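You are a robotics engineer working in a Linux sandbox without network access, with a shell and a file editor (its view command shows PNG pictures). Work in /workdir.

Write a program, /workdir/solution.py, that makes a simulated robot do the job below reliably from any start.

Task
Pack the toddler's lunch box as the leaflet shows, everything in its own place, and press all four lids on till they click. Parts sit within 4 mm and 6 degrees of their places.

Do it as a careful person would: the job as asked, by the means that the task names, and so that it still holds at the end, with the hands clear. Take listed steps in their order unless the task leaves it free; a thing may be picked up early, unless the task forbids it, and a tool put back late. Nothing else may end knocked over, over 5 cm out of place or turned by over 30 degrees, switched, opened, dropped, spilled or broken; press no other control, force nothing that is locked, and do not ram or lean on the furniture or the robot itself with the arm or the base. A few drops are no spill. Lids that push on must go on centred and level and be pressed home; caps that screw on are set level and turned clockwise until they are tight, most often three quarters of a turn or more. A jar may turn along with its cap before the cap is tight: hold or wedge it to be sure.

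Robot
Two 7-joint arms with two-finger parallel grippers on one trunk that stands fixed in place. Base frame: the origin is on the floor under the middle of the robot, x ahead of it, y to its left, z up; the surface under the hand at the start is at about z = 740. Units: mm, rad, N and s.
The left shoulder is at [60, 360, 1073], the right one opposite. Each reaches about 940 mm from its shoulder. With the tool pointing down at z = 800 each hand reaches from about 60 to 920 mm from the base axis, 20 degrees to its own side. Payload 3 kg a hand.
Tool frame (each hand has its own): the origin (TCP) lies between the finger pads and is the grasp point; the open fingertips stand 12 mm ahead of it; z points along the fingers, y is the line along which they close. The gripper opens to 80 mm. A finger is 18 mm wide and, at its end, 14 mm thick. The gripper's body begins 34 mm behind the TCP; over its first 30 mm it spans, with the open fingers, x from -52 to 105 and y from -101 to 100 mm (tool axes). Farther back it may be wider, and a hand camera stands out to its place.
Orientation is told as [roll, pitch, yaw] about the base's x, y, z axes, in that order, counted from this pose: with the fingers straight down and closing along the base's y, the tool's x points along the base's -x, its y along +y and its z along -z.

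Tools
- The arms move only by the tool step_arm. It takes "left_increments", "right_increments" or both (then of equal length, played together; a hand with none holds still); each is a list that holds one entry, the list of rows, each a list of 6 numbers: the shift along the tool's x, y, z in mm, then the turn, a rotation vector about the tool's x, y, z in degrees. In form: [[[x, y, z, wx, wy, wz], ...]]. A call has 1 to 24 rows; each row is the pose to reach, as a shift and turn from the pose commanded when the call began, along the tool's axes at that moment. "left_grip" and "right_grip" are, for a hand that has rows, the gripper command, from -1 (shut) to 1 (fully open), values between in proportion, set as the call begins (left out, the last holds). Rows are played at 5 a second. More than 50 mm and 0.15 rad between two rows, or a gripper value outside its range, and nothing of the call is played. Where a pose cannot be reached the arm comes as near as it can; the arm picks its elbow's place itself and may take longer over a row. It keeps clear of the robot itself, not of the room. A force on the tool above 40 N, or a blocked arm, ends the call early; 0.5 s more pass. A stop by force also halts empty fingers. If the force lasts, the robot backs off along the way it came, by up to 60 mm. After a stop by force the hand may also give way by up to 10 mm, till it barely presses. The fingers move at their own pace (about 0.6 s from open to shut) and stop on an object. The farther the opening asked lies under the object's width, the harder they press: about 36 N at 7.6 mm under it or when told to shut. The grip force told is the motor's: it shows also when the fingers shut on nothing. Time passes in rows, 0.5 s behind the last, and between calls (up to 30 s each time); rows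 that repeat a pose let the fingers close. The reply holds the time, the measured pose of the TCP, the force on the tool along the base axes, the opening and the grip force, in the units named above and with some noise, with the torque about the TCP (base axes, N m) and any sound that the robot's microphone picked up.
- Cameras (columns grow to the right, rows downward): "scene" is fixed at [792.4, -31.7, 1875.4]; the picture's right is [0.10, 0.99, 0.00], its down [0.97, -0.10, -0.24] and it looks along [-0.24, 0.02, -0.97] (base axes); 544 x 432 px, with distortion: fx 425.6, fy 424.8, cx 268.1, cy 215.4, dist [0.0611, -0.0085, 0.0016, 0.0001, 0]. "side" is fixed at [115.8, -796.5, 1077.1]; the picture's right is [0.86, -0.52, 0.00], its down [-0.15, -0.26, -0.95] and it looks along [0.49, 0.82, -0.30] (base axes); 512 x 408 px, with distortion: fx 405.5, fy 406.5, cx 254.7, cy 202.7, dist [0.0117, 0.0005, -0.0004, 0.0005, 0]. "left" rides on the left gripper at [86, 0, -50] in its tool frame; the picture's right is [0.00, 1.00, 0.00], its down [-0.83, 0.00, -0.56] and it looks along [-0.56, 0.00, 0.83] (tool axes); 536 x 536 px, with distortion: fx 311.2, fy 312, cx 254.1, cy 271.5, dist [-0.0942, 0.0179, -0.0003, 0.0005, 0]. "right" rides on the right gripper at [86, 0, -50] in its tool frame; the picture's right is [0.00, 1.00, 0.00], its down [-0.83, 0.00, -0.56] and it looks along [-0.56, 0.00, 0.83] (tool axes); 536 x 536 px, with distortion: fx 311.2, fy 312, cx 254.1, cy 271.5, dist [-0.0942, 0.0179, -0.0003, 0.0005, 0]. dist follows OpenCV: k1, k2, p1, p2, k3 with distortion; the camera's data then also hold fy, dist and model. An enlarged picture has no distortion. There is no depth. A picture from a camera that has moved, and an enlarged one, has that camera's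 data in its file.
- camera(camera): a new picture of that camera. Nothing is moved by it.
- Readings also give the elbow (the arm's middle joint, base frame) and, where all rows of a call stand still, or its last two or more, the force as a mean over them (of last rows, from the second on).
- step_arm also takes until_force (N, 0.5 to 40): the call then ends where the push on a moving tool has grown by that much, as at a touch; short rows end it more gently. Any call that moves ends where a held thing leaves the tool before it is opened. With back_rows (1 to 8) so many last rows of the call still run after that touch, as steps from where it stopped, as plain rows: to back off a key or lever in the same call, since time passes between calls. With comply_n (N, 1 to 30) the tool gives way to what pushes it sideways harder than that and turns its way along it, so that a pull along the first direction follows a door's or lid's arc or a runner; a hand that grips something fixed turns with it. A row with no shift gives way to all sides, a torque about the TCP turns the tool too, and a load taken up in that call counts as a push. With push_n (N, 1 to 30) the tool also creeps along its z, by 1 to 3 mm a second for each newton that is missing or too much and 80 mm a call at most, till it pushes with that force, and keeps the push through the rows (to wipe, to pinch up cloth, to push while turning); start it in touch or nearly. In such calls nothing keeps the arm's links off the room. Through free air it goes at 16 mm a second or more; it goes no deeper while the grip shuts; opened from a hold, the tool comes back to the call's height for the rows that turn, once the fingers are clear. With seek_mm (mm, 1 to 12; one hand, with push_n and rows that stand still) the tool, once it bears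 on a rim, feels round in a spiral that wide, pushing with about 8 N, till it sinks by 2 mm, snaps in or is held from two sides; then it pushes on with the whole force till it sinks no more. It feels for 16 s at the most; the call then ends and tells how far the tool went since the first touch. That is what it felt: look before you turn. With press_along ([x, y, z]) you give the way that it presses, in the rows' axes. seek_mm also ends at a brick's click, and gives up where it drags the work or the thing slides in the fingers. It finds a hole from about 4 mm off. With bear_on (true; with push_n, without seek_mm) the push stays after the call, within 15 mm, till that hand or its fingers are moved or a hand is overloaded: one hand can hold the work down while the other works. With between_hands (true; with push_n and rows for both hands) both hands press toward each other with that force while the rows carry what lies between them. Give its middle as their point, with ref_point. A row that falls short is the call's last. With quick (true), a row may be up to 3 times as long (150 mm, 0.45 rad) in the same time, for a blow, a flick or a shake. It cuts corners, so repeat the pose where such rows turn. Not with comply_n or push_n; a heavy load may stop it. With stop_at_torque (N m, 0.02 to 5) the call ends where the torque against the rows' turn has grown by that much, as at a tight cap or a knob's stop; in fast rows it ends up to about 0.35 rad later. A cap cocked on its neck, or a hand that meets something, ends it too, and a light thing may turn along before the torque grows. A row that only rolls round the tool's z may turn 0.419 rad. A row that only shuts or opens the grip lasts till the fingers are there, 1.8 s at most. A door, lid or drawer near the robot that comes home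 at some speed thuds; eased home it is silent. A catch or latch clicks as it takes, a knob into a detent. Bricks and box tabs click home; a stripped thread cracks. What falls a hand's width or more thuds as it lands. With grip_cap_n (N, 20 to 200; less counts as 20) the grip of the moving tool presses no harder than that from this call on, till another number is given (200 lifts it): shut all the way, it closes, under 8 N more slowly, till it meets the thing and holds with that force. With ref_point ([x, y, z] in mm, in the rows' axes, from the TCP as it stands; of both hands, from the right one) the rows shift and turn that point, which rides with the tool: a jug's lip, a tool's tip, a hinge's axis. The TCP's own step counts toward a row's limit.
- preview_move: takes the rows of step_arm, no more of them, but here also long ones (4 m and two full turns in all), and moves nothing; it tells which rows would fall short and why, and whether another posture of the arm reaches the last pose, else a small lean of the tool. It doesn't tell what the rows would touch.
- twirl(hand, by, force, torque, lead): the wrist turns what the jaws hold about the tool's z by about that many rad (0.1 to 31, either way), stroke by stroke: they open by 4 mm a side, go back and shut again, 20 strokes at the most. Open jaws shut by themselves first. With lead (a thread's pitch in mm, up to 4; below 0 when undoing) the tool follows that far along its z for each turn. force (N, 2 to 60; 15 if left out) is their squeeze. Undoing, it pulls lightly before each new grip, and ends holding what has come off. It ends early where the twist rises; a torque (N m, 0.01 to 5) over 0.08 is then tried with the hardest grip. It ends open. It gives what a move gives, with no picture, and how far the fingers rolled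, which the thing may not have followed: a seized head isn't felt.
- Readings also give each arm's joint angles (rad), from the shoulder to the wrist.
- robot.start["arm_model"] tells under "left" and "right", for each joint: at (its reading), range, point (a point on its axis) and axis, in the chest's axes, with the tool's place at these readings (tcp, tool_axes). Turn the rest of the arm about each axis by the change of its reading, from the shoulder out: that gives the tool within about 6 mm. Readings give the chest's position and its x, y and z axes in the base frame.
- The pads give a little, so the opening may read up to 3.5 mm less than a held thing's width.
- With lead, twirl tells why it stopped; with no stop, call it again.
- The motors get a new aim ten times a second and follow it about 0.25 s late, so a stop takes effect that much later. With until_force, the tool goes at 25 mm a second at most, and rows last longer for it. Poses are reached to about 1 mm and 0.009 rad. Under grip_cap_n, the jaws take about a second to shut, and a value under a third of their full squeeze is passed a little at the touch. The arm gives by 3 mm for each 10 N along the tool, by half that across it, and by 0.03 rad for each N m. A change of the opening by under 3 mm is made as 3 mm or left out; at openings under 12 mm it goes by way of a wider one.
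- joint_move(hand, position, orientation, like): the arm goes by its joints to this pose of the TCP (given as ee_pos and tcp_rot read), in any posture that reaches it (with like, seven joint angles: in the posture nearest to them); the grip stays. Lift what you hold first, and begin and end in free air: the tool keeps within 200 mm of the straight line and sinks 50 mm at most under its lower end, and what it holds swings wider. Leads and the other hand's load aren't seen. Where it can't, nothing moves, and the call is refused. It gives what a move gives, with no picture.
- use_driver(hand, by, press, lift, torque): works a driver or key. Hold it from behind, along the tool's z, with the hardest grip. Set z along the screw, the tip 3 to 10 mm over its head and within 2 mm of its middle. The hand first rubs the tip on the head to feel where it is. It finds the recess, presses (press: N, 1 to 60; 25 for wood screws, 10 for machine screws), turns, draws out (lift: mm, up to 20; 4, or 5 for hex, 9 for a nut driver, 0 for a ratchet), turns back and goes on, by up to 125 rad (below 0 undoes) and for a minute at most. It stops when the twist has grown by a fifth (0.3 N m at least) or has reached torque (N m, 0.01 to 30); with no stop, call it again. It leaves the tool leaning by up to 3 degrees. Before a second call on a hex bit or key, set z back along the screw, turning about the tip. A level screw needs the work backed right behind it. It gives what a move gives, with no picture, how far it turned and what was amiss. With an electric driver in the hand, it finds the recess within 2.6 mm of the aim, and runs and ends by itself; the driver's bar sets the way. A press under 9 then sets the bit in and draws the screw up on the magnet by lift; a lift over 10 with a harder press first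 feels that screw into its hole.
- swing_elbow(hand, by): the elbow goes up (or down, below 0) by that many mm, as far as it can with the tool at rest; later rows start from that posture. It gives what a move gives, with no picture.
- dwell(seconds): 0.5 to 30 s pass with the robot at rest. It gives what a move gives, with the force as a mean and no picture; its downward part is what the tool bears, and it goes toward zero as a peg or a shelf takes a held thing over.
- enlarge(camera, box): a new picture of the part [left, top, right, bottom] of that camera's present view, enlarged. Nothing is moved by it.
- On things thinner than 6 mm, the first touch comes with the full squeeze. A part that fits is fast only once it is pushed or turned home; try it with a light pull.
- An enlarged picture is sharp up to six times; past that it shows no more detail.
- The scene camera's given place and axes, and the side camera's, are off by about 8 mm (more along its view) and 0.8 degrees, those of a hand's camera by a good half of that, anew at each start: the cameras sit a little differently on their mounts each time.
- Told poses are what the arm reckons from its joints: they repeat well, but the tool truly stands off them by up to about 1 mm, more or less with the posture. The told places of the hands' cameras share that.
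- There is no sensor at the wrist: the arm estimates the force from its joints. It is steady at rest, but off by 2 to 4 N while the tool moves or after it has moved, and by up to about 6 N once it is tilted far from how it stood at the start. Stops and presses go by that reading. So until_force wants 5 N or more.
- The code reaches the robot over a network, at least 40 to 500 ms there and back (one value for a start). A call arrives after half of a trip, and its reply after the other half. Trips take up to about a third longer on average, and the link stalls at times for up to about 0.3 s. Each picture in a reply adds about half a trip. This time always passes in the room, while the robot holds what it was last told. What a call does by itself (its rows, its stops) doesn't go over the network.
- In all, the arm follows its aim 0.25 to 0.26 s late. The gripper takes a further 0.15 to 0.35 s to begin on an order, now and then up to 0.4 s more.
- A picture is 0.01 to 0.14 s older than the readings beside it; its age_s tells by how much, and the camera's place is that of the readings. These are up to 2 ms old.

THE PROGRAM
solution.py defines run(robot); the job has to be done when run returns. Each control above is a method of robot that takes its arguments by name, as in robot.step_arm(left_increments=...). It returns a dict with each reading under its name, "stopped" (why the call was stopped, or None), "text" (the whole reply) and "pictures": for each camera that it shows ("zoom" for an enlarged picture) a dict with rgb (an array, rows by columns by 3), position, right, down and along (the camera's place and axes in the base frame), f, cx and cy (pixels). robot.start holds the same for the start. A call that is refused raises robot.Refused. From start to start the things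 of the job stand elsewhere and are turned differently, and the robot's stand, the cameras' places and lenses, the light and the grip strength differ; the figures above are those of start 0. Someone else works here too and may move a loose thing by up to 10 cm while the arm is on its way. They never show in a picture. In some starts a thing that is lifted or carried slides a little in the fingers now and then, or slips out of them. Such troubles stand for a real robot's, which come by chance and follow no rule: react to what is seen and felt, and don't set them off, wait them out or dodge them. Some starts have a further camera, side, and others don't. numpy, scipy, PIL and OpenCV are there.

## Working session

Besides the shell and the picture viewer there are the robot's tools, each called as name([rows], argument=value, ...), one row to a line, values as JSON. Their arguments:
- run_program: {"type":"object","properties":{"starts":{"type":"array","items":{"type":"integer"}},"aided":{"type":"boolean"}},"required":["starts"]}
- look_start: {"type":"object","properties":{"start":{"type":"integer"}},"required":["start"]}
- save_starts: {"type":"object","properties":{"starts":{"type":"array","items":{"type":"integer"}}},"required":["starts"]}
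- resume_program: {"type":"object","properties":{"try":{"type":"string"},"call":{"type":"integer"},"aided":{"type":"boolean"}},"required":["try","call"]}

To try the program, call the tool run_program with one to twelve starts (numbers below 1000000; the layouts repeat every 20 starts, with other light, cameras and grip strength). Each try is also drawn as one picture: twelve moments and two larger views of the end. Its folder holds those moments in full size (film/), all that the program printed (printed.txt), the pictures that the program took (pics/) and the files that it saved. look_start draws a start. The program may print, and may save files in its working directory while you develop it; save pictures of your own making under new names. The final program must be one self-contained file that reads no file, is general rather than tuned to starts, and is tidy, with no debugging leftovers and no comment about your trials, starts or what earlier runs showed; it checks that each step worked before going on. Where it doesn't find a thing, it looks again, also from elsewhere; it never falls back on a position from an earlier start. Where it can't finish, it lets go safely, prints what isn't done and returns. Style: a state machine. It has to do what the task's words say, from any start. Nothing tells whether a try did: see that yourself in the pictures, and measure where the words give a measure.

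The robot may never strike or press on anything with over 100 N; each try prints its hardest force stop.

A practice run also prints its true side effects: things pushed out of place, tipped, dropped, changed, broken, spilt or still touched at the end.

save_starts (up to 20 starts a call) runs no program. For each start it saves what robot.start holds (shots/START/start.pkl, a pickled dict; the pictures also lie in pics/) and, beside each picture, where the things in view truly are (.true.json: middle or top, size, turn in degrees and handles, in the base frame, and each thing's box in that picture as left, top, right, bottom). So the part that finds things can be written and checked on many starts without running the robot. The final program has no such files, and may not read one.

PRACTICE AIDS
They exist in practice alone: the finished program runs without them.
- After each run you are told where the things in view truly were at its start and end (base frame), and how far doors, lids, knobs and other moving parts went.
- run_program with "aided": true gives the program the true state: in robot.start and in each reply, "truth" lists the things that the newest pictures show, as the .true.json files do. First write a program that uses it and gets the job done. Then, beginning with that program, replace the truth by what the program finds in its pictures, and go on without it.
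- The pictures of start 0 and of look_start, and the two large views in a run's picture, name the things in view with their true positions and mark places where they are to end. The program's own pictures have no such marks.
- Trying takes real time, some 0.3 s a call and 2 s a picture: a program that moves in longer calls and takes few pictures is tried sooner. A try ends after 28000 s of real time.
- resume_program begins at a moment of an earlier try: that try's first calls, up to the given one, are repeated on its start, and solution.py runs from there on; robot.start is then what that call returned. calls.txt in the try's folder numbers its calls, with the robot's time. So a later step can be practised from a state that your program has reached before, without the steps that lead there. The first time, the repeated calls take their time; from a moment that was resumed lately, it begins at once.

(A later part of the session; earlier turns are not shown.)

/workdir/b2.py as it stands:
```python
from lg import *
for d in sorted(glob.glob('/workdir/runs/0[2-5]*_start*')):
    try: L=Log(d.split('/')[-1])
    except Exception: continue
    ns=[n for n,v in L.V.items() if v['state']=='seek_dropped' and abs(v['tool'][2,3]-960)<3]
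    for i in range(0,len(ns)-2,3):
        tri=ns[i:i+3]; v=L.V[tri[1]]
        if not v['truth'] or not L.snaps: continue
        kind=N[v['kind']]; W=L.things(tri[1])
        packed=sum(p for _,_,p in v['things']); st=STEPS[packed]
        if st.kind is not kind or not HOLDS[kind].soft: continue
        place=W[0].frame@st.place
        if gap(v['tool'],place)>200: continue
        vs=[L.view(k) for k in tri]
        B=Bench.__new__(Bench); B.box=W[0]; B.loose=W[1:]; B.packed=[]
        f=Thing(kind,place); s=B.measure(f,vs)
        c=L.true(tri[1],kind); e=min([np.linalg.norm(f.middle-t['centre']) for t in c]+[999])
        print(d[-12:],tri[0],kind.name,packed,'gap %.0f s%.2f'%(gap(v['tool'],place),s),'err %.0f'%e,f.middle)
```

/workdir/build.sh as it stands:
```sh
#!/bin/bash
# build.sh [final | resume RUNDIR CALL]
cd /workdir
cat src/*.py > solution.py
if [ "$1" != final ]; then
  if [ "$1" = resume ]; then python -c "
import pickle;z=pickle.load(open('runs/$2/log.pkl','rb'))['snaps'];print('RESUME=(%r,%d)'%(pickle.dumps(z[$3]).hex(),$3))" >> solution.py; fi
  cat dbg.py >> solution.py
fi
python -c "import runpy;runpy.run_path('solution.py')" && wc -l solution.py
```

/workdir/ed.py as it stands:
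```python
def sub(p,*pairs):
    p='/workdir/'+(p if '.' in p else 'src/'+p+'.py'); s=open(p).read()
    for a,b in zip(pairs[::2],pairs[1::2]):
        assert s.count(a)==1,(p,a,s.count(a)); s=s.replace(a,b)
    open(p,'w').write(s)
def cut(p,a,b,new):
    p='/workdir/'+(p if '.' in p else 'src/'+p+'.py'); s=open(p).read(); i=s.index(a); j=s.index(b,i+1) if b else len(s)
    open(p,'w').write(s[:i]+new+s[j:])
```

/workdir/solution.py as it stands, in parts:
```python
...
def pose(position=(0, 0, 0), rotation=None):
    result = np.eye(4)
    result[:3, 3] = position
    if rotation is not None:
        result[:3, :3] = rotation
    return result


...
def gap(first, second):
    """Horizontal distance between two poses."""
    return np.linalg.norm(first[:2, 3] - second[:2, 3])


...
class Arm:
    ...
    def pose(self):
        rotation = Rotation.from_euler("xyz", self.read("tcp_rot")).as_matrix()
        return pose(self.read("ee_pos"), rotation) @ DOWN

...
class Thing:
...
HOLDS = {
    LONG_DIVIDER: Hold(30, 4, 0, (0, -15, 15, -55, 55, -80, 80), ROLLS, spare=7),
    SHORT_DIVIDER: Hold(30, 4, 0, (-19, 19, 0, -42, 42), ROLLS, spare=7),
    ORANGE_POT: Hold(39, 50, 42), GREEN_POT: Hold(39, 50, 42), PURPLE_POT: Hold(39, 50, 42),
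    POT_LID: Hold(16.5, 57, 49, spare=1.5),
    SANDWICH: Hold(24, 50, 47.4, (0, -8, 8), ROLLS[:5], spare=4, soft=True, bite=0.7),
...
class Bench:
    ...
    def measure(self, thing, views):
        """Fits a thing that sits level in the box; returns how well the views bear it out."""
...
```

```bash
cd /workdir; cat src/e_plan.py
```

```text
# ----------------------------------------------------------------------------- planning

def surface(solids, spacing):
    """Points spread over the faces of blocks."""
    points = []
    for solid in solids:
        low, high = solid.min(0), solid.max(0)
        axes = [np.linspace(a, b, int(np.ceil((b - a) / spacing)) + 1) for a, b in zip(low, high)]
        grid = np.stack(np.meshgrid(*axes), -1).reshape(-1, 3)
        points.append(grid[np.any((grid == low) | (grid == high), axis=1)])
    return np.vstack(points)


CAMERA = pose((86, 0, -50), turn((0, -34 * DEG, 0)))
BODY = np.vstack([surface([block((-29, 29), (-100, 100), (-56, -35)), block((-51, -30), (-45, 45), (-80, -58))], 11.0),
                  apply(CAMERA, surface([block((-12, 12), (-12, 12), (-18, 0))], 9.0))])
WRIST = surface([block((-33, 33), (-100, 100), (-105, -60)), block((-60, 60), (-60, 60), (-260, -110))], 30.0)


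@lru_cache
def finger_points(opening):
    return surface(hand_blocks(opening)[1:], 4.8)


class Terrain:
    """The height of all that stands on the table, widened by three margins."""

    TIGHT, EASY, WIDE = 2, 5, 8

    def __init__(self, things, least=0.0):
        self.origin = WORK_AREA[0]
        heights = np.zeros(np.diff(WORK_AREA, axis=0)[0].astype(int), np.float32)
        solids = [apply(thing.frame, solid) for thing in things for solid in thing.kind.solids]
        for solid in sorted(solids, key=lambda solid: solid[:, 2].max()):
            corners = ((solid[:, 1::-1] - self.origin[::-1]) * 16).astype(np.int32)
            cv2.fillConvexPoly(heights, cv2.convexHull(corners), float(solid[:, 2].max() - TABLE), shift=4)
        heights = np.maximum(heights, least)
        self.heights = {margin: cv2.dilate(heights, disc(margin)) for margin in (0, self.TIGHT, self.EASY, self.WIDE)}

    def under(self, points, margin):
        heights = self.heights[margin]
        cells = np.clip(np.rint(points[:, :2] - self.origin).astype(int), 0, np.array(heights.shape) - 1)
        return TABLE + heights[cells[:, 0], cells[:, 1]]

    def room(self, frame, points, margin):
        """How far points of a frame could sink before they touch."""
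        placed = apply(frame, points)
        return (placed[:, 2] - self.under(placed, margin)).min()

    def hand_room(self, frame, opening, margin=TIGHT):
        return min(self.room(frame, finger_points(round(opening)), margin), self.room(frame, BODY, self.WIDE) - 1.5,
                   self.room(frame, WRIST, self.WIDE) - 10)


@dataclass
class Hold:
    """How the jaws take a kind of thing: they close along its y."""
    height: float               # of the TCP over its foot
    width: float
    squeeze: float              # the opening asked
    offsets: tuple = (0,)       # along its length
    rolls: tuple = (0,)         # leans and
    skews: tuple = (0,)         # turns of the hand, in degrees, that it follows when the jaws shut
    spare: float = 5.0          # how much higher it may be taken for want of room
    soft: bool = False
    thin: bool = False          # whether the fingertips have to feel for what it lies on
    bite: float = 1.6           # how deep the fingertips are set on its top to drag it

    @property
    def release(self):
        return max(self.width + 6, 14)


ROLLS = (0, -3, 3, -6, 6, -9, 9, -12, 12, -16, 16, -20, 20)
HOLDS = {
    LONG_DIVIDER: Hold(30, 4, 0, (0, -15, 15, -55, 55, -80, 80), ROLLS, spare=7),
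    SHORT_DIVIDER: Hold(30, 4, 0, (-19, 19, 0, -42, 42), ROLLS, spare=7),
    ORANGE_POT: Hold(39, 50, 42), GREEN_POT: Hold(39, 50, 42), PURPLE_POT: Hold(39, 50, 42),
    POT_LID: Hold(16.5, 57, 49, spare=1.5),
    SANDWICH: Hold(24, 50, 47.4, (0, -8, 8), ROLLS[:5], spare=4, soft=True, bite=0.7),
    RICE_CAKE: Hold(17, 50, 45.3, soft=True, bite=2.0),
    MUFFIN: Hold(31, 50, 45, skews=(0, -8, 8, -16, 16), soft=True, bite=4.0),
    FORK: Hold(18, 16, 10, (-16, -2, -34), ROLLS, spare=3.5), SPOON: Hold(18, 16, 10, (-16, -2, -34), ROLLS, spare=3.5),
    ICE_PACK: Hold(46, 20, 13, (0, -18, 18, -34, 34, -47, 47), ROLLS),
    COVER: Hold(36, 14, 0, (0, -15, 15), ROLLS[:5], spare=1.5),
    BOX: Hold(RIM, 3, 0, bite=6.0),
}
FLAT_HOLDS = {
    ICE_PACK: Hold(33, 45.6, 38, (-44, 44, 0), ROLLS[:5]),
    LONG_DIVIDER: Hold(24, 36, 29, (-52, 52, -85, 85), ROLLS[:9], spare=8.5, thin=True),
    SHORT_DIVIDER: Hold(24, 36, 29, (-52, 52), ROLLS[:9], spare=8.5, thin=True),
}


def hold_of(kind, grasp):
    return FLAT_HOLDS[kind] if kind in FLAT_HOLDS and abs(grasp[2, 1]) > 0.7 else HOLDS[kind]


@dataclass
class Option:
    """One way to take a thing or to put it down."""
    cost: float
    tool: np.ndarray
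    opening: float = 0.0        # of the jaws on their way down
    fall: float = 0.0           # how far the tool stays above where it would be with more room


@dataclass
class Plan:
    cost: float
    arm: Arm
    thing: Thing
    grasp: np.ndarray           # the tool in the thing's frame
    pick: Option
    place: Option
    spot: np.ndarray = None     # where the thing is put down or handed over on its way, if it is
    onward: "Plan" = None       # of the hand that takes it over

    @property
    def hold(self):
        return hold_of(self.thing.kind, self.grasp)

    def adapt_pick(self, terrain):
        """Brings the pick up to date; returns whether it is still much the same."""
        old, self.pick = self.pick, best_pick(self.arm, self.thing, self.grasp, terrain, self.pick.tool)
        return (self.pick.cost < old.cost + 20 and gap(self.pick.tool, old.tool) < 12
                and angle_between(self.pick.tool, old.tool) < 20 * DEG)

    def set_aside(self, grasp, things, arms):
        """Changes the plan to putting the held thing down, where it came from or at a free spot."""
        kind, terrain = self.thing.kind, Terrain(things)
        spots = (free_slots(things) if kind in DIVIDERS else []) + free_spots(self.thing, things, terrain, arms)
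        if not self.thing.perched and tilt_of(self.thing.frame) < 3 * DEG:
            spots.insert(0, self.thing.frame)
        for spot in spots:
            place = best_place(self.arm, kind, equals(kind, spot), grasp, terrain, self.arm.pose)
            if place.cost < np.inf and place.fall < 4 and (self.spot is None or gap(spot, self.spot) > 50):
                self.grasp, self.place, self.spot = grasp, place, spot
                return


@dataclass
class Drag:
    """The fingertips on a thing's top take it to a goal, as the tool goes from start to end."""
    arm: Arm
    goal: np.ndarray
    start: np.ndarray
    end: np.ndarray
    opening: float
    bite: float
    pace: float                 # mm to a row


def spins(kind):
    count = kind.symmetry or 24
    return [level(0, 0, 0, 2 * np.pi * k / count) for k in range(count)]


def grasps(kind, roll=0.0):
    """The tool frames in which a thing that is rolled over by so much can be held, with what each costs."""
    side = rolled(np.eye(4), kind, -roll)
    hold = hold_of(kind, side)
    for offset, flip in product(hold.offsets, (0, np.pi) if kind.symmetry == 1 or roll else (0,)):
        for pitch in range(-88, 89, 8) if kind.symmetry == 0 and len(kind.landings) > 1 else range(-48, 49, 8):
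            pads = side @ level(offset, 0, hold.height - 6, flip) @ pose(rotation=turn((0, pitch * DEG, 0)))
            lift = 6 + min(abs(pitch), 40) / 25
            grasp = pads @ pose((0, 0, lift)) @ DOWN
            if not hold.thin or offset * grasp[0, 0] > 0 and offset * grasp[0, 2] < 1:      # with room for the other hand
                yield grasp, 0.1 * abs(offset - hold.offsets[0]) + 0.1 * abs(pitch)


def aligned(thing):
    """A thing's frame with its y level: a round one is turned, and a leaning divider stood up as the jaws will do."""
    if thing.kind in DIVIDERS and not thing.overturned:
        return rolled(thing.frame, thing.kind, -np.arctan2(*thing.frame[2, 1:3]))
    if thing.kind.symmetry:
        return thing.frame
    return thing.frame @ level(0, 0, 0, np.arctan2(thing.frame[2, 1], thing.frame[2, 0]) if tilt_of(thing.frame) > 0.03
                               else -yaw_of(thing.frame))


def strain(arm, frame, like=None):
    """What an arm's posture costs, more if it is unlike a given one; infinite where it does not reach."""
    outward = np.cos(np.arctan2(frame[1, 2], frame[0, 2]) - arm.bearing(frame[:3, 3]))
    if not arm.reaches(frame) or tilt_of(frame @ DOWN) > (70 if outward > 0.85 else 51) * DEG:
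        return np.inf
    if like is not None:
        return strain(arm, frame) + 0.4 * angle_between(frame, like) / DEG
    twist, reserve = abs(arm.twist(frame)) / DEG, arm.reserve(frame)
    return (0.3 * tilt_of(frame @ DOWN) / DEG + 0.02 * twist + 0.2 * max(twist - 125, 0) + 0.3 * max(12 - reserve, 0)
            + 0.6 * max(8 - arm.wrist_bend(frame) / DEG, 0) + 0.02 * max(-arm.side * frame[1, 3] - 100, 0))


def best_pick(arm, thing, grasp, terrain, like=None):
    """The best tool pose from which the shutting jaws bring a thing into this grasp."""
    hold, frame, options = hold_of(thing.kind, grasp), aligned(thing), []
    for spin in spins(thing.kind):
        exact = frame @ spin @ grasp
        if abs(exact[2, 1]) < 0.45 and exact[2, 2] < -0.3 and arm.reserve(exact) > -70:
            for roll, skew in product(hold.rolls, hold.skews):
                pads = exact @ pose(rotation=turn((roll * DEG, 0, skew * DEG)))
                cost = abs(roll) + 0.15 * roll ** 2 + 1.5 * abs(skew) + 30 * abs(exact[2, 1])
                options.append(Option(strain(arm, pads, like) + cost, pads))
    best, width = Option(np.inf, frame), hold.width + 2 * gap(frame, thing.frame)
    for option in sorted(options, key=lambda option: option.cost):
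        for extra, margin, penalty in ((19, Terrain.EASY, 0), (14, Terrain.TIGHT, 6), (9, Terrain.TIGHT, 16)):
            if option.cost + penalty < best.cost:
                opening = max(width + extra, 14)
                lift = max(1.5 - terrain.hand_room(option.tool, opening, margin), 0)
                higher_finger = lift + hold.thin * width / 2 * abs(option.tool[:3, 1] @ frame[:3, 1])
                cost = option.cost + penalty + min(3, 15 / hold.spare) * lift
                if higher_finger < hold.spare and cost < best.cost:
                    best = Option(cost, shifted(option.tool, UP * lift), opening, lift)
    return best


def set_down(arm, hold, pads, terrain, like):
    """The lowest that the tool can come towards this pose with room to let go."""
    if not arm.reaches(pads) and not arm.reaches(shifted(pads, UP * 30)):
        return Option(np.inf, pads)
    fall = max(1 - min(terrain.hand_room(pads, opening) for opening in (max(hold.width - 8 * hold.soft, 0), hold.release)), 0)
    pads = shifted(pads, UP * fall)
    return Option(strain(arm, pads, like) + fall, pads, hold.release, fall)


def best_place(arm, kind, goals, grasp, terrain, like=None):
    """goals are the frames at which the thing may be put, each with its cost."""
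    options = []
    for goal, cost in goals:
        options.append(set_down(arm, hold_of(kind, grasp), goal @ grasp, terrain, like))
        options[-1].cost += cost
    return min(options, key=lambda option: option.cost)


def equals(kind, goal):
    return [(goal @ spin, 0.0) for spin in spins(kind)]


def nearest_equal(kind, goal, frame):
    """Of the frames that put a thing at its goal, the one that is turned most like this frame."""
    if not kind.symmetry:
        return level(*goal[:3, 3], yaw_of(frame))
    return min((goal @ spin for spin in spins(kind)), key=lambda equal: angle_between(equal, frame))


def best_drag(arm, thing, goal, terrain):
    """The handiest Drag by this arm, or None. The box is drawn with the fingers astride its leading wall."""
    kind, long = thing.kind, thing.kind.size[0] > 100
    opening, along = 20 if long else 28 if kind in (MUFFIN, *POTS) else 0, -18 if kind in CUTLERY else 0
    if kind is BOX:
        opening, along = 14, np.copysign(84.5, (inverse(thing.frame) @ goal)[0, 3])
    start = raised_to(thing.straightened, goal[2, 3])
    top = level(*thing.middle[:2], apply(start, kind.hulls[0][0])[:, 2].max(), np.arctan2(start[1, 0], start[0, 0]))
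    heading, outward = unit(goal[:3, 3] - start[:3, 3]), np.cross(unit((start[:3, 3] - arm.shoulder) * (1, 1, 0)), UP)
    pace = 8 if kind is BOX else 1 + gap(start, goal) / 30      # drawn slowly, the box would let its contents creep
    axes, yaws, asides = [outward], range(0, 360, 15), (0,)
    if long and thing.roll:
        axes, yaws, asides = [outward, top[:3, 0], -top[:3, 0]], (90, 270, 82, 262, 98, 278), (0, -10, 10)
    elif long:
        yaws, asides = (90, 270), (0, -4, 4)
    for lean, axis in product(np.arange(0, 50, 8) * DEG, axes):
        options = []
        for yaw, aside in product(yaws, asides):
            hand = tool((0, 0, 0), yaw_of(top) + yaw * DEG, lean * axis)
            fingers = apply(hand, finger_points(opening))
            tips = fingers[fingers[:, 2] < fingers[:, 2].min() + 0.5].mean(0)
            hand = shifted(hand, apply(top, (along, aside, 0)) - tips)
            ends = hand, goal @ inverse(start) @ hand
            cost = strain(arm, ends[0], arm.pose) + strain(arm, ends[1]) + abs(aside)
            if cost < np.inf and min(terrain.hand_room(end, opening, 0) for end in ends) > 2:
                cramped = min(terrain.hand_room(end, opening) for end in ends) < 2
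                rocking = abs(hand[:3, 0] @ heading) * (kind is MUFFIN)     # unless a finger is ahead and one behind
                cost += 100 * cramped + 150 * rocking
                options.append((cost, Drag(arm, goal, *ends, opening, HOLDS[kind].bite, pace)))
        if options:
            return min(options, key=lambda option: option[0])[1]
    return None


def clearing(arms, things, thing, ground):
    """The shortest Drag that brings a thing to where a hand can take it without leaving the ground, or None."""
    def blocked(frame):
        placed = apply(frame, skin(kind))
        return np.sum(placed[:, 2] < terrain.under(placed, 0) - 1.5)

    kind, terrain = thing.kind, Terrain([other for other in things if other is not thing])
    foot, on_edge = rolled(thing.frame, kind, -thing.roll), kind is ICE_PACK and not thing.roll
    slides = thing.roll and tilt_of(foot) < 12 * DEG if kind in DIVIDERS else kind not in POTS and tilt_of(foot) < 5 * DEG
    plain = [grasp for grasp, _ in grasps(kind, thing.roll)
             if tilt_of(thing.straightened @ grasp @ DOWN) < (1 if on_edge else 25) * DEG]
    for distance, heading in product(range(20, 141, 20), range(0, 360, 180 if on_edge else 30) if slides else ()):
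        along = turn((0, 0, yaw_of(foot) + heading * DEG))[:, 0]
        way = [shifted(thing.frame, along * reach) for reach in range(10, distance + 1, 10)]
        if (covers(ground, apply(way[-1], kind.middle), -12)
                and max(map(blocked, way)) <= 2 * blocked(thing.frame)
                and any(best_pick(arm, Thing(kind, way[-2]), grasp, terrain).cost < 25 for arm, grasp in product(arms, plain))):
            for drag in filter(None, (best_drag(arm, thing, way[-1], terrain) for arm in arms)):
                return drag
    return None


def giving_way(arms, things, thing):
    """The Drag that takes the box a little away from a part that it hems in; None if that would not help."""
    def pick_cost(box_frame):
        terrain = Terrain(others + [Thing(BOX, box_frame)])
        return min(best_pick(arm, thing, grasp, terrain).cost for arm in arms for grasp, _ in grasps(thing.kind, thing.roll))

    box = next(other for other in things if other.kind is BOX)
    others = [other for other in things if not covers(box.footprint, other.middle)]
    goal = box.frame @ level(-np.copysign(45, apply(inverse(box.frame), thing.middle)[0]), 0, 0)
    terrain = Terrain(others)
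    if (thing in others and terrain.room(goal, skin(BOX), Terrain.TIGHT) > -1.5
            and pick_cost(goal) + 15 < pick_cost(box.frame)):
        return next(filter(None, (best_drag(arm, box, goal, terrain) for arm in arms)), None)
    return None


def free_slots(things):
    """The empty places for a divider in the rack."""
    slots = [rack.frame @ level(0, y, RACK.size[2]) for rack in things if rack.kind is RACK for y in SLOTS]
    return [slot for slot in slots if all(thing.kind is RACK or gap(thing.frame, slot) > 20 for thing in things)]


def free_spots(thing, others, terrain, arms):
    """Free, level places for a thing among the others, the handiest first."""
    heights = terrain.heights[0][::2, ::2]
    edges = cv2.morphologyEx(heights, cv2.MORPH_GRADIENT, np.ones((3, 3))) > 1
    room = 2 * cv2.distanceTransform(1 - edges.astype(np.uint8), cv2.DIST_L2, 5)
    among = cv2.convexHull(np.vstack([other.footprint for other in others + [thing] if other.kind is not LEAFLET]))
    box = next(other.footprint for other in others if other.kind is BOX)
    needed = np.linalg.norm(thing.kind.size[:2]) / 2 + 8
    rated = []
    for i, j in 10 * np.argwhere(((heights < BOARD.size[2] + 1) & (room > needed))[::10, ::10]):
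        place = WORK_AREA[0] + 2 * np.array([i, j])
        if covers(among, place, -45) and not covers(box, place):
            far = max(np.linalg.norm(place - arm.shoulder[:2]) for arm in arms)
            cost = (max(needed + 45 - room[i, j], 0) + 0.25 * max(far - 760, 0)
                    + 0.03 * np.linalg.norm(place - thing.middle[:2]))
            rated.append((cost, np.r_[place, TABLE + heights[i, j]]))
    chosen = []
    for _, place in sorted(rated, key=lambda entry: entry[0]):
        if len(chosen) < 5 and all(np.linalg.norm(place - other) > 70 for other in chosen):
            chosen.append(place)
    return [level(*place, yaw) for place in chosen for yaw in np.arange(8 if thing.kind.symmetry else 1) * np.pi / 4]


class Planner:
    """Finds the arm and the grasp with which a thing gets to its goal, if need be with a stop on the way."""

    DETOUR = 30.0   # the cost of a stop

    def __init__(self, arms, things, thing, goal):
        self.arms, self.thing, self.kind, self.goals = arms, thing, thing.kind, equals(thing.kind, goal)
        self.others = [other for other in things if other is not thing]
        self.without, terrain = Terrain(self.others), Terrain(things)
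        holds = [(arm, grasp, cost + arm.handicap) for arm in arms for grasp, cost in grasps(self.kind)]
        picks = [(arm, grasp, cost, best_pick(arm, thing, grasp, terrain)) for arm, grasp, cost in holds]
        self.picks = sorted((entry for entry in picks if entry[3].cost < np.inf), key=lambda e: e[2] + e[3].cost)[:24]
        straight = [(arm, grasp, cost + best_place(arm, self.kind, self.goals, grasp, self.without).cost)
                    for arm, grasp, cost in holds if tilt_of(grasp @ DOWN) < 10 * DEG]
        self.straight = sorted(straight, key=lambda entry: entry[2])[:8]

    def towards(self, goals, spot=None):
        places = [best_place(arm, self.kind, goals, grasp, self.without) for arm, grasp, _, _ in self.picks]
        return [Plan(cost + pick.cost + place.cost, arm, self.thing, grasp, pick, place, spot)
                for (arm, grasp, cost, pick), place in zip(self.picks, places) if place.cost < np.inf]

    def stops(self, spot):
        """The frames in which the thing may be put down at a spot, each with its cost."""
        leans = [(0, 0.0)]
        if not self.kind.symmetry and tilt_of(self.thing.frame) > 45 * DEG:
            leans += [(lean * DEG, 1.2 * abs(lean)) for lean in (-24, -12, 12, 24)]
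            leans += [(side * tilt_of(self.thing.frame), 70.0) for side in (-1, 1)]
        turns = [np.eye(4)] if self.kind.symmetry else spins(self.kind)
        return [(spot @ spin @ (lying(self.kind.points, (0, lean, 0)) if lean else np.eye(4)), cost)
                for lean, cost in leans for spin in turns]

    def onward(self, spot):
        """What it would cost to go on from a spot with a straight hand."""
        thing = Thing(self.kind, spot)
        return min([150] + [cost + best_pick(arm, thing, grasp, self.without).cost for arm, grasp, cost in self.straight])

    def best(self):
        plans = [plan for plan in self.towards(self.goals) if plan.place.fall < 62]
        for plan in plans:
            plan.cost += tilt_of(plan.grasp @ DOWN) / DEG
        if self.kind not in DIVIDERS and all(plan.cost > self.straight[0][2] + self.DETOUR for plan in plans):
            for spot in free_spots(self.thing, self.others, self.without, self.arms):
                ways = [plan for plan in self.towards(self.stops(spot), spot) if plan.place.fall < 4]
                if ways:
                    plans.append(min(ways, key=lambda plan: plan.cost))
                    plans[-1].cost += self.DETOUR + self.onward(spot)
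        return min(plans, key=lambda plan: plan.cost, default=None)


def righting(arms, things, thing):
    """The Plan for the next move of a long thing that has tumbled, or None.

    It is brought to where there is room, stood on its end, and laid down upright; these moves are rated last to first.
    """
    kind, others = thing.kind, [other for other in things if other is not thing]
    without = Terrain(others)
    spots = free_spots(thing, others, without, arms)
    holds = [(arm, grasp) for arm in arms for roll in {0, thing.roll} for grasp, _ in grasps(kind, roll)]

    def taking(stop, plans):
        terrain = Terrain(others + [stop])
        picks = [best_pick(plan.arm, stop, plan.grasp, terrain) for plan in plans]
        return min((replace(plan, cost=plan.cost + pick.cost + plan.arm.handicap, pick=pick)
                    for plan, pick in zip(plans, picks) if pick.cost < np.inf), key=lambda plan: plan.cost, default=None)

    plans, best = [], None
    for rotation in (0, 0, 0), (0, -QUARTER, 0), (thing.roll, 0, 0):
        stops = [spot @ lying(kind.points, rotation) for spot in spots]
        onward = [taking(Thing(kind, stop), plans) for stop in stops] if plans else None
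        goals = [(stop, 0.0) for stop in stops] if not plans else [(stop, plan.cost) for stop, plan in zip(stops, onward) if plan]
        plans = []
        for arm, grasp in holds if goals else ():
            if tilt_of(stops[0] @ grasp @ DOWN) < 70 * DEG:
                place = best_place(arm, kind, goals, grasp, without)
                if place.cost < np.inf and place.fall < 0.5:
                    plans.append(Plan(place.cost, arm, thing, grasp, None, place, place.tool @ inverse(grasp)))
        best = taking(thing, plans)
        if best or not plans:
            break
    return best


BACK, ASIDE = pose((0, 0, -45)), pose((70, 0, -45))      # the way of a hand that leaves the other


def passing(arms, things, thing, goal):
    """The Plan for a divider that lies flat, or None.

    One hand lifts it by its edges at one end and holds it aslant for the other, which takes it by its faces.
    The hands keep a hand's thickness apart, with their cameras facing away from each other.
    """
    kind, plans = thing.kind, []
    terrain, without = Terrain(things), Terrain([other for other in things if other is not thing])
    for (giver, taker), (edges, _) in product((arms, arms[::-1]), grasps(kind, thing.roll)):
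        end = np.sign(edges[0, 3])
        faces = level(edges[0, 3] - 94 * end, 0, HOLDS[kind].height, np.pi * (end < 0)) @ DOWN
        pick, place = best_pick(giver, thing, edges, terrain), best_place(taker, kind, equals(kind, goal), faces, without)
        for x, z, lean in product((460, 500, 540, 580), (960, 1020), (-45, 45)) if place.fall < 1 else ():
            meeting = pose((x, 0, z), turn((0, lean * DEG, 0)) @ turn((0, 0, end * giver.side * QUARTER)))
            offer = Option(sum(max(strain(arm, meeting @ grasp @ step) for step in (np.eye(4), BACK, ASIDE))
                               for arm, grasp in ((giver, edges), (taker, faces))), meeting @ edges)
            cost = giver.handicap + pick.cost + offer.cost + place.cost + 0.3 * abs(edges[0, 3])
            plans.append(Plan(cost, giver, thing, edges, pick, offer, meeting, Plan(cost, taker, thing, faces, pick, place)))
    return min((plan for plan in plans if plan.cost < np.inf), key=lambda plan: plan.cost, default=None)


@lru_cache
def skin(kind):
    return surface(kind.solids, 7.0) if kind.size[0] > 60 else kind.points


def clear_height(frame, opening, load, terrain):
    """The height of the tool at which it and the points of its load pass well over everything."""
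    room = terrain.hand_room(frame, opening, Terrain.WIDE)
    if load is not None:
        sag = 5 + 0.2 * abs(load[:, 0]).max()       # should the load slide and swing in the jaws
        room = min(room, terrain.room(frame, load, Terrain.WIDE) - sag)
    return frame[2, 3] - room + 10


def route(arm, goal, opening, load, terrain):
    """The corners of a low, free way from the hand's pose to the goal, or to just above what is there."""
    def drawn_in(frame, distance):
        return shifted(frame, distance * unit((arm.shoulder - frame[:3, 3]) * (1, 1, 0)))

    def frames_along(corners):
        return [frame for start, end in zip(corners, corners[1:]) for frame in arm.line(start, end, 14.0)]

    best_cost, best = np.inf, None
    for first, last in sorted(product((0, 70, 150), repeat=2), key=sum):
        if 0.3 * (first + last) + goal[2, 3] < best_cost:
            corners = [arm.pose, drawn_in(arm.pose, first), drawn_in(goal, last), goal]
            height = max(clear_height(frame, opening, load, terrain) for frame in frames_along(corners))
            corners = [raised_to(frame, max(frame[2, 3], height)) for frame in corners]
            cost = (max(height, goal[2, 3]) + 0.3 * (first + last)
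                    + 100 * sum(not arm.reaches(frame) for frame in frames_along(corners)))
            if cost < best_cost:
                best_cost, best = cost, corners
    return best + [best[-1], raised_to(goal, max(goal[2, 3], clear_height(goal, opening, load, terrain)))]
```

```bash
cd /workdir; sed -i 's#runs/0\[2-5\]\*_start\*#runs/06*_start*#' b2.py; python b2.py
```

```text
060_start251 246 muffin 9 gap 8 s0.78 err 2 [590.8 -76.6 764.7]
060_start251 296 rice cake 10 gap 6 s0.86 err 0 [ 602.7 -140.8  752. ]
060_start251 331 sandwich 11 gap 10 s0.21 err 16 [599.8  -8.3 755. ]
060_start255 252 muffin 9 gap 5 s0.84 err 2 [ 557.1 -108.4  764.7]
060_start255 295 rice cake 10 gap 10 s0.93 err 1 [ 554.4 -173.4  752. ]
060_start255 330 sandwich 11 gap 5 s0.97 err 2 [551.2 -39.  755. ]
060_start255 361 sandwich 11 gap 4 s0.20 err 6 [549.7 -43.4 755. ]
060_start255 383 sandwich 11 gap 182 s0.00 err 6 [550.  -43.6 755. ]
060_start256 263 muffin 9 gap 8 s0.68 err 1 [593.5  27.5 764.7]
060_start256 310 rice cake 10 gap 7 s0.69 err 2 [602.1 -56.4 752. ]
060_start256 353 sandwich 11 gap 8 s0.22 err 17 [593.7  88.5 755. ]
060_start256 406 rice cake 12 gap 8 s0.93 err 1 [597.8 -56.1 768. ]
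060_start256 451 sandwich 13 gap 6 s0.22 err 13 [593.5  88.4 777. ]
060_start257 252 muffin 9 gap 13 s0.17 err 12 [544.6 -35.5 764.7]
060_start257 294 rice cake 10 gap 8 s0.84 err 1 [ 542.  -111.5  752. ]
060_start257 328 sandwich 11 gap 7 s0.86 err 1 [544.2  29.6 755. ]
060_start257 363 rice cake 12 gap 7 s0.98 err 1 [ 544.1 -111.9  768. ]
060_start257 420 sandwich 13 gap 1 s0.20 err 22 [544.7  33.6 777. ]
```

```bash
cd /workdir; python - <<'E'
from ed import sub
sub('f_bench', '''        if found.score < 0.5 and HOLDS[kind].soft and gap(pose(point), place) < 100:    # shaded there, food hardly stands out
            shaded = Thing(kind, place, perched=True)
            if self.measure(shaded, views) > 0.5:
''', '''        if HOLDS[kind].soft and gap(pose(point), place) < 100:      # shaded there, food hardly stands out
            shaded = Thing(kind, place, perched=True)
            if self.measure(shaded, views) > max(found.score, 0.5):
''')
E
./build.sh; tail -5 solution.py; cat ev2.py | head -30
```

```text
2243 solution.py
        if 'PRE' in globals(): exec(PRE, dict(globals(), P=P, b=P.bench))
        P.run()
    except BaseException: print(_tb.format_exc()[-300:])
    print('END #%d t%.0f cpu%.0f' % (_S['n'], P.bench.readings.get('clock', 0), _t.process_time()))
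    _pk.dump(dict(left=len(P.todo), views=_S['views'], fits=_S['fits'], snaps=_S.get('snaps'), zooms=_S.get('zooms')), open('log.pkl', 'wb'))
"""ev2.py RUN...: worst true offsets in the box frame, from the last truths of aided runs"""
import sys,glob,pickle,numpy as np
N,F,C=-51.5,15.5,(-54.5,14.5,83.5)
P={'long divider':[(-18,14.5,762,90,180)],'short divider':[(-18,-20,762,0,180),(-18,49,762,0,180)],'orange snack pot':[(F,C[0],763,0,0)],'green snack pot':[(F,C[1],763,0,0)],'purple snack pot':[(F,C[2],763,0,0)],
'sandwich square':[(N,C[2],755,0,90),(N,C[2],777,0,90)],'rice cake':[(N,C[0],752,0,0),(N,C[0],768,0,0)],'mini muffin':[(N,C[1],764,0,0)],'ice pack':[(-18,-103,767,0,180)],
'chunky spoon':[(66.5,58.75,752,-90,360)],'chunky fork':[(66.5,-58.75,752,-90,360)],'snack pot lid':[(F,c,781.5,0,0) for c in C]}
for run in sys.argv[1:]:
  for d in sorted(glob.glob('/workdir/runs/%s_start*'%run),key=lambda d:int(d.split('start')[1])):
    V=pickle.load(open(d+'/log.pkl','rb'))['views']; res={}
    for v in V:
        B=[t for t in v['truth'] if t['name']=='lunch box']
        if not B: continue
        b=np.array(B[0]['centre']); a=np.radians(B[0]['yaw']+90); R=np.array([[np.cos(a),np.sin(a)],[-np.sin(a),np.cos(a)]])
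        for t in v['truth']:
            if t['name'] in P:
                c=np.array(t['centre']); p=np.r_[R@(c[:2]-b[:2]),c[2]]
                i,q=min(enumerate(P[t['name']]),key=lambda q:np.linalg.norm(p-q[1][:3])); dd=np.linalg.norm(p-q[:3])
                y=abs((t['yaw']-B[0]['yaw']-90-q[3]+q[4]/2)%q[4]-q[4]/2) if q[4] else 0
                if dd<15: res[t['name'],i]=(dd,max(y,t['tilt']),t['name'])
    o=sorted(res.values())[::-1]
    print(d.split('/')[-1],len(o),'parts; worst',['%s %.1f'%(x[2],x[0]) for x in o[:3]],'angle %.0f'%max(x[1] for x in o))
```

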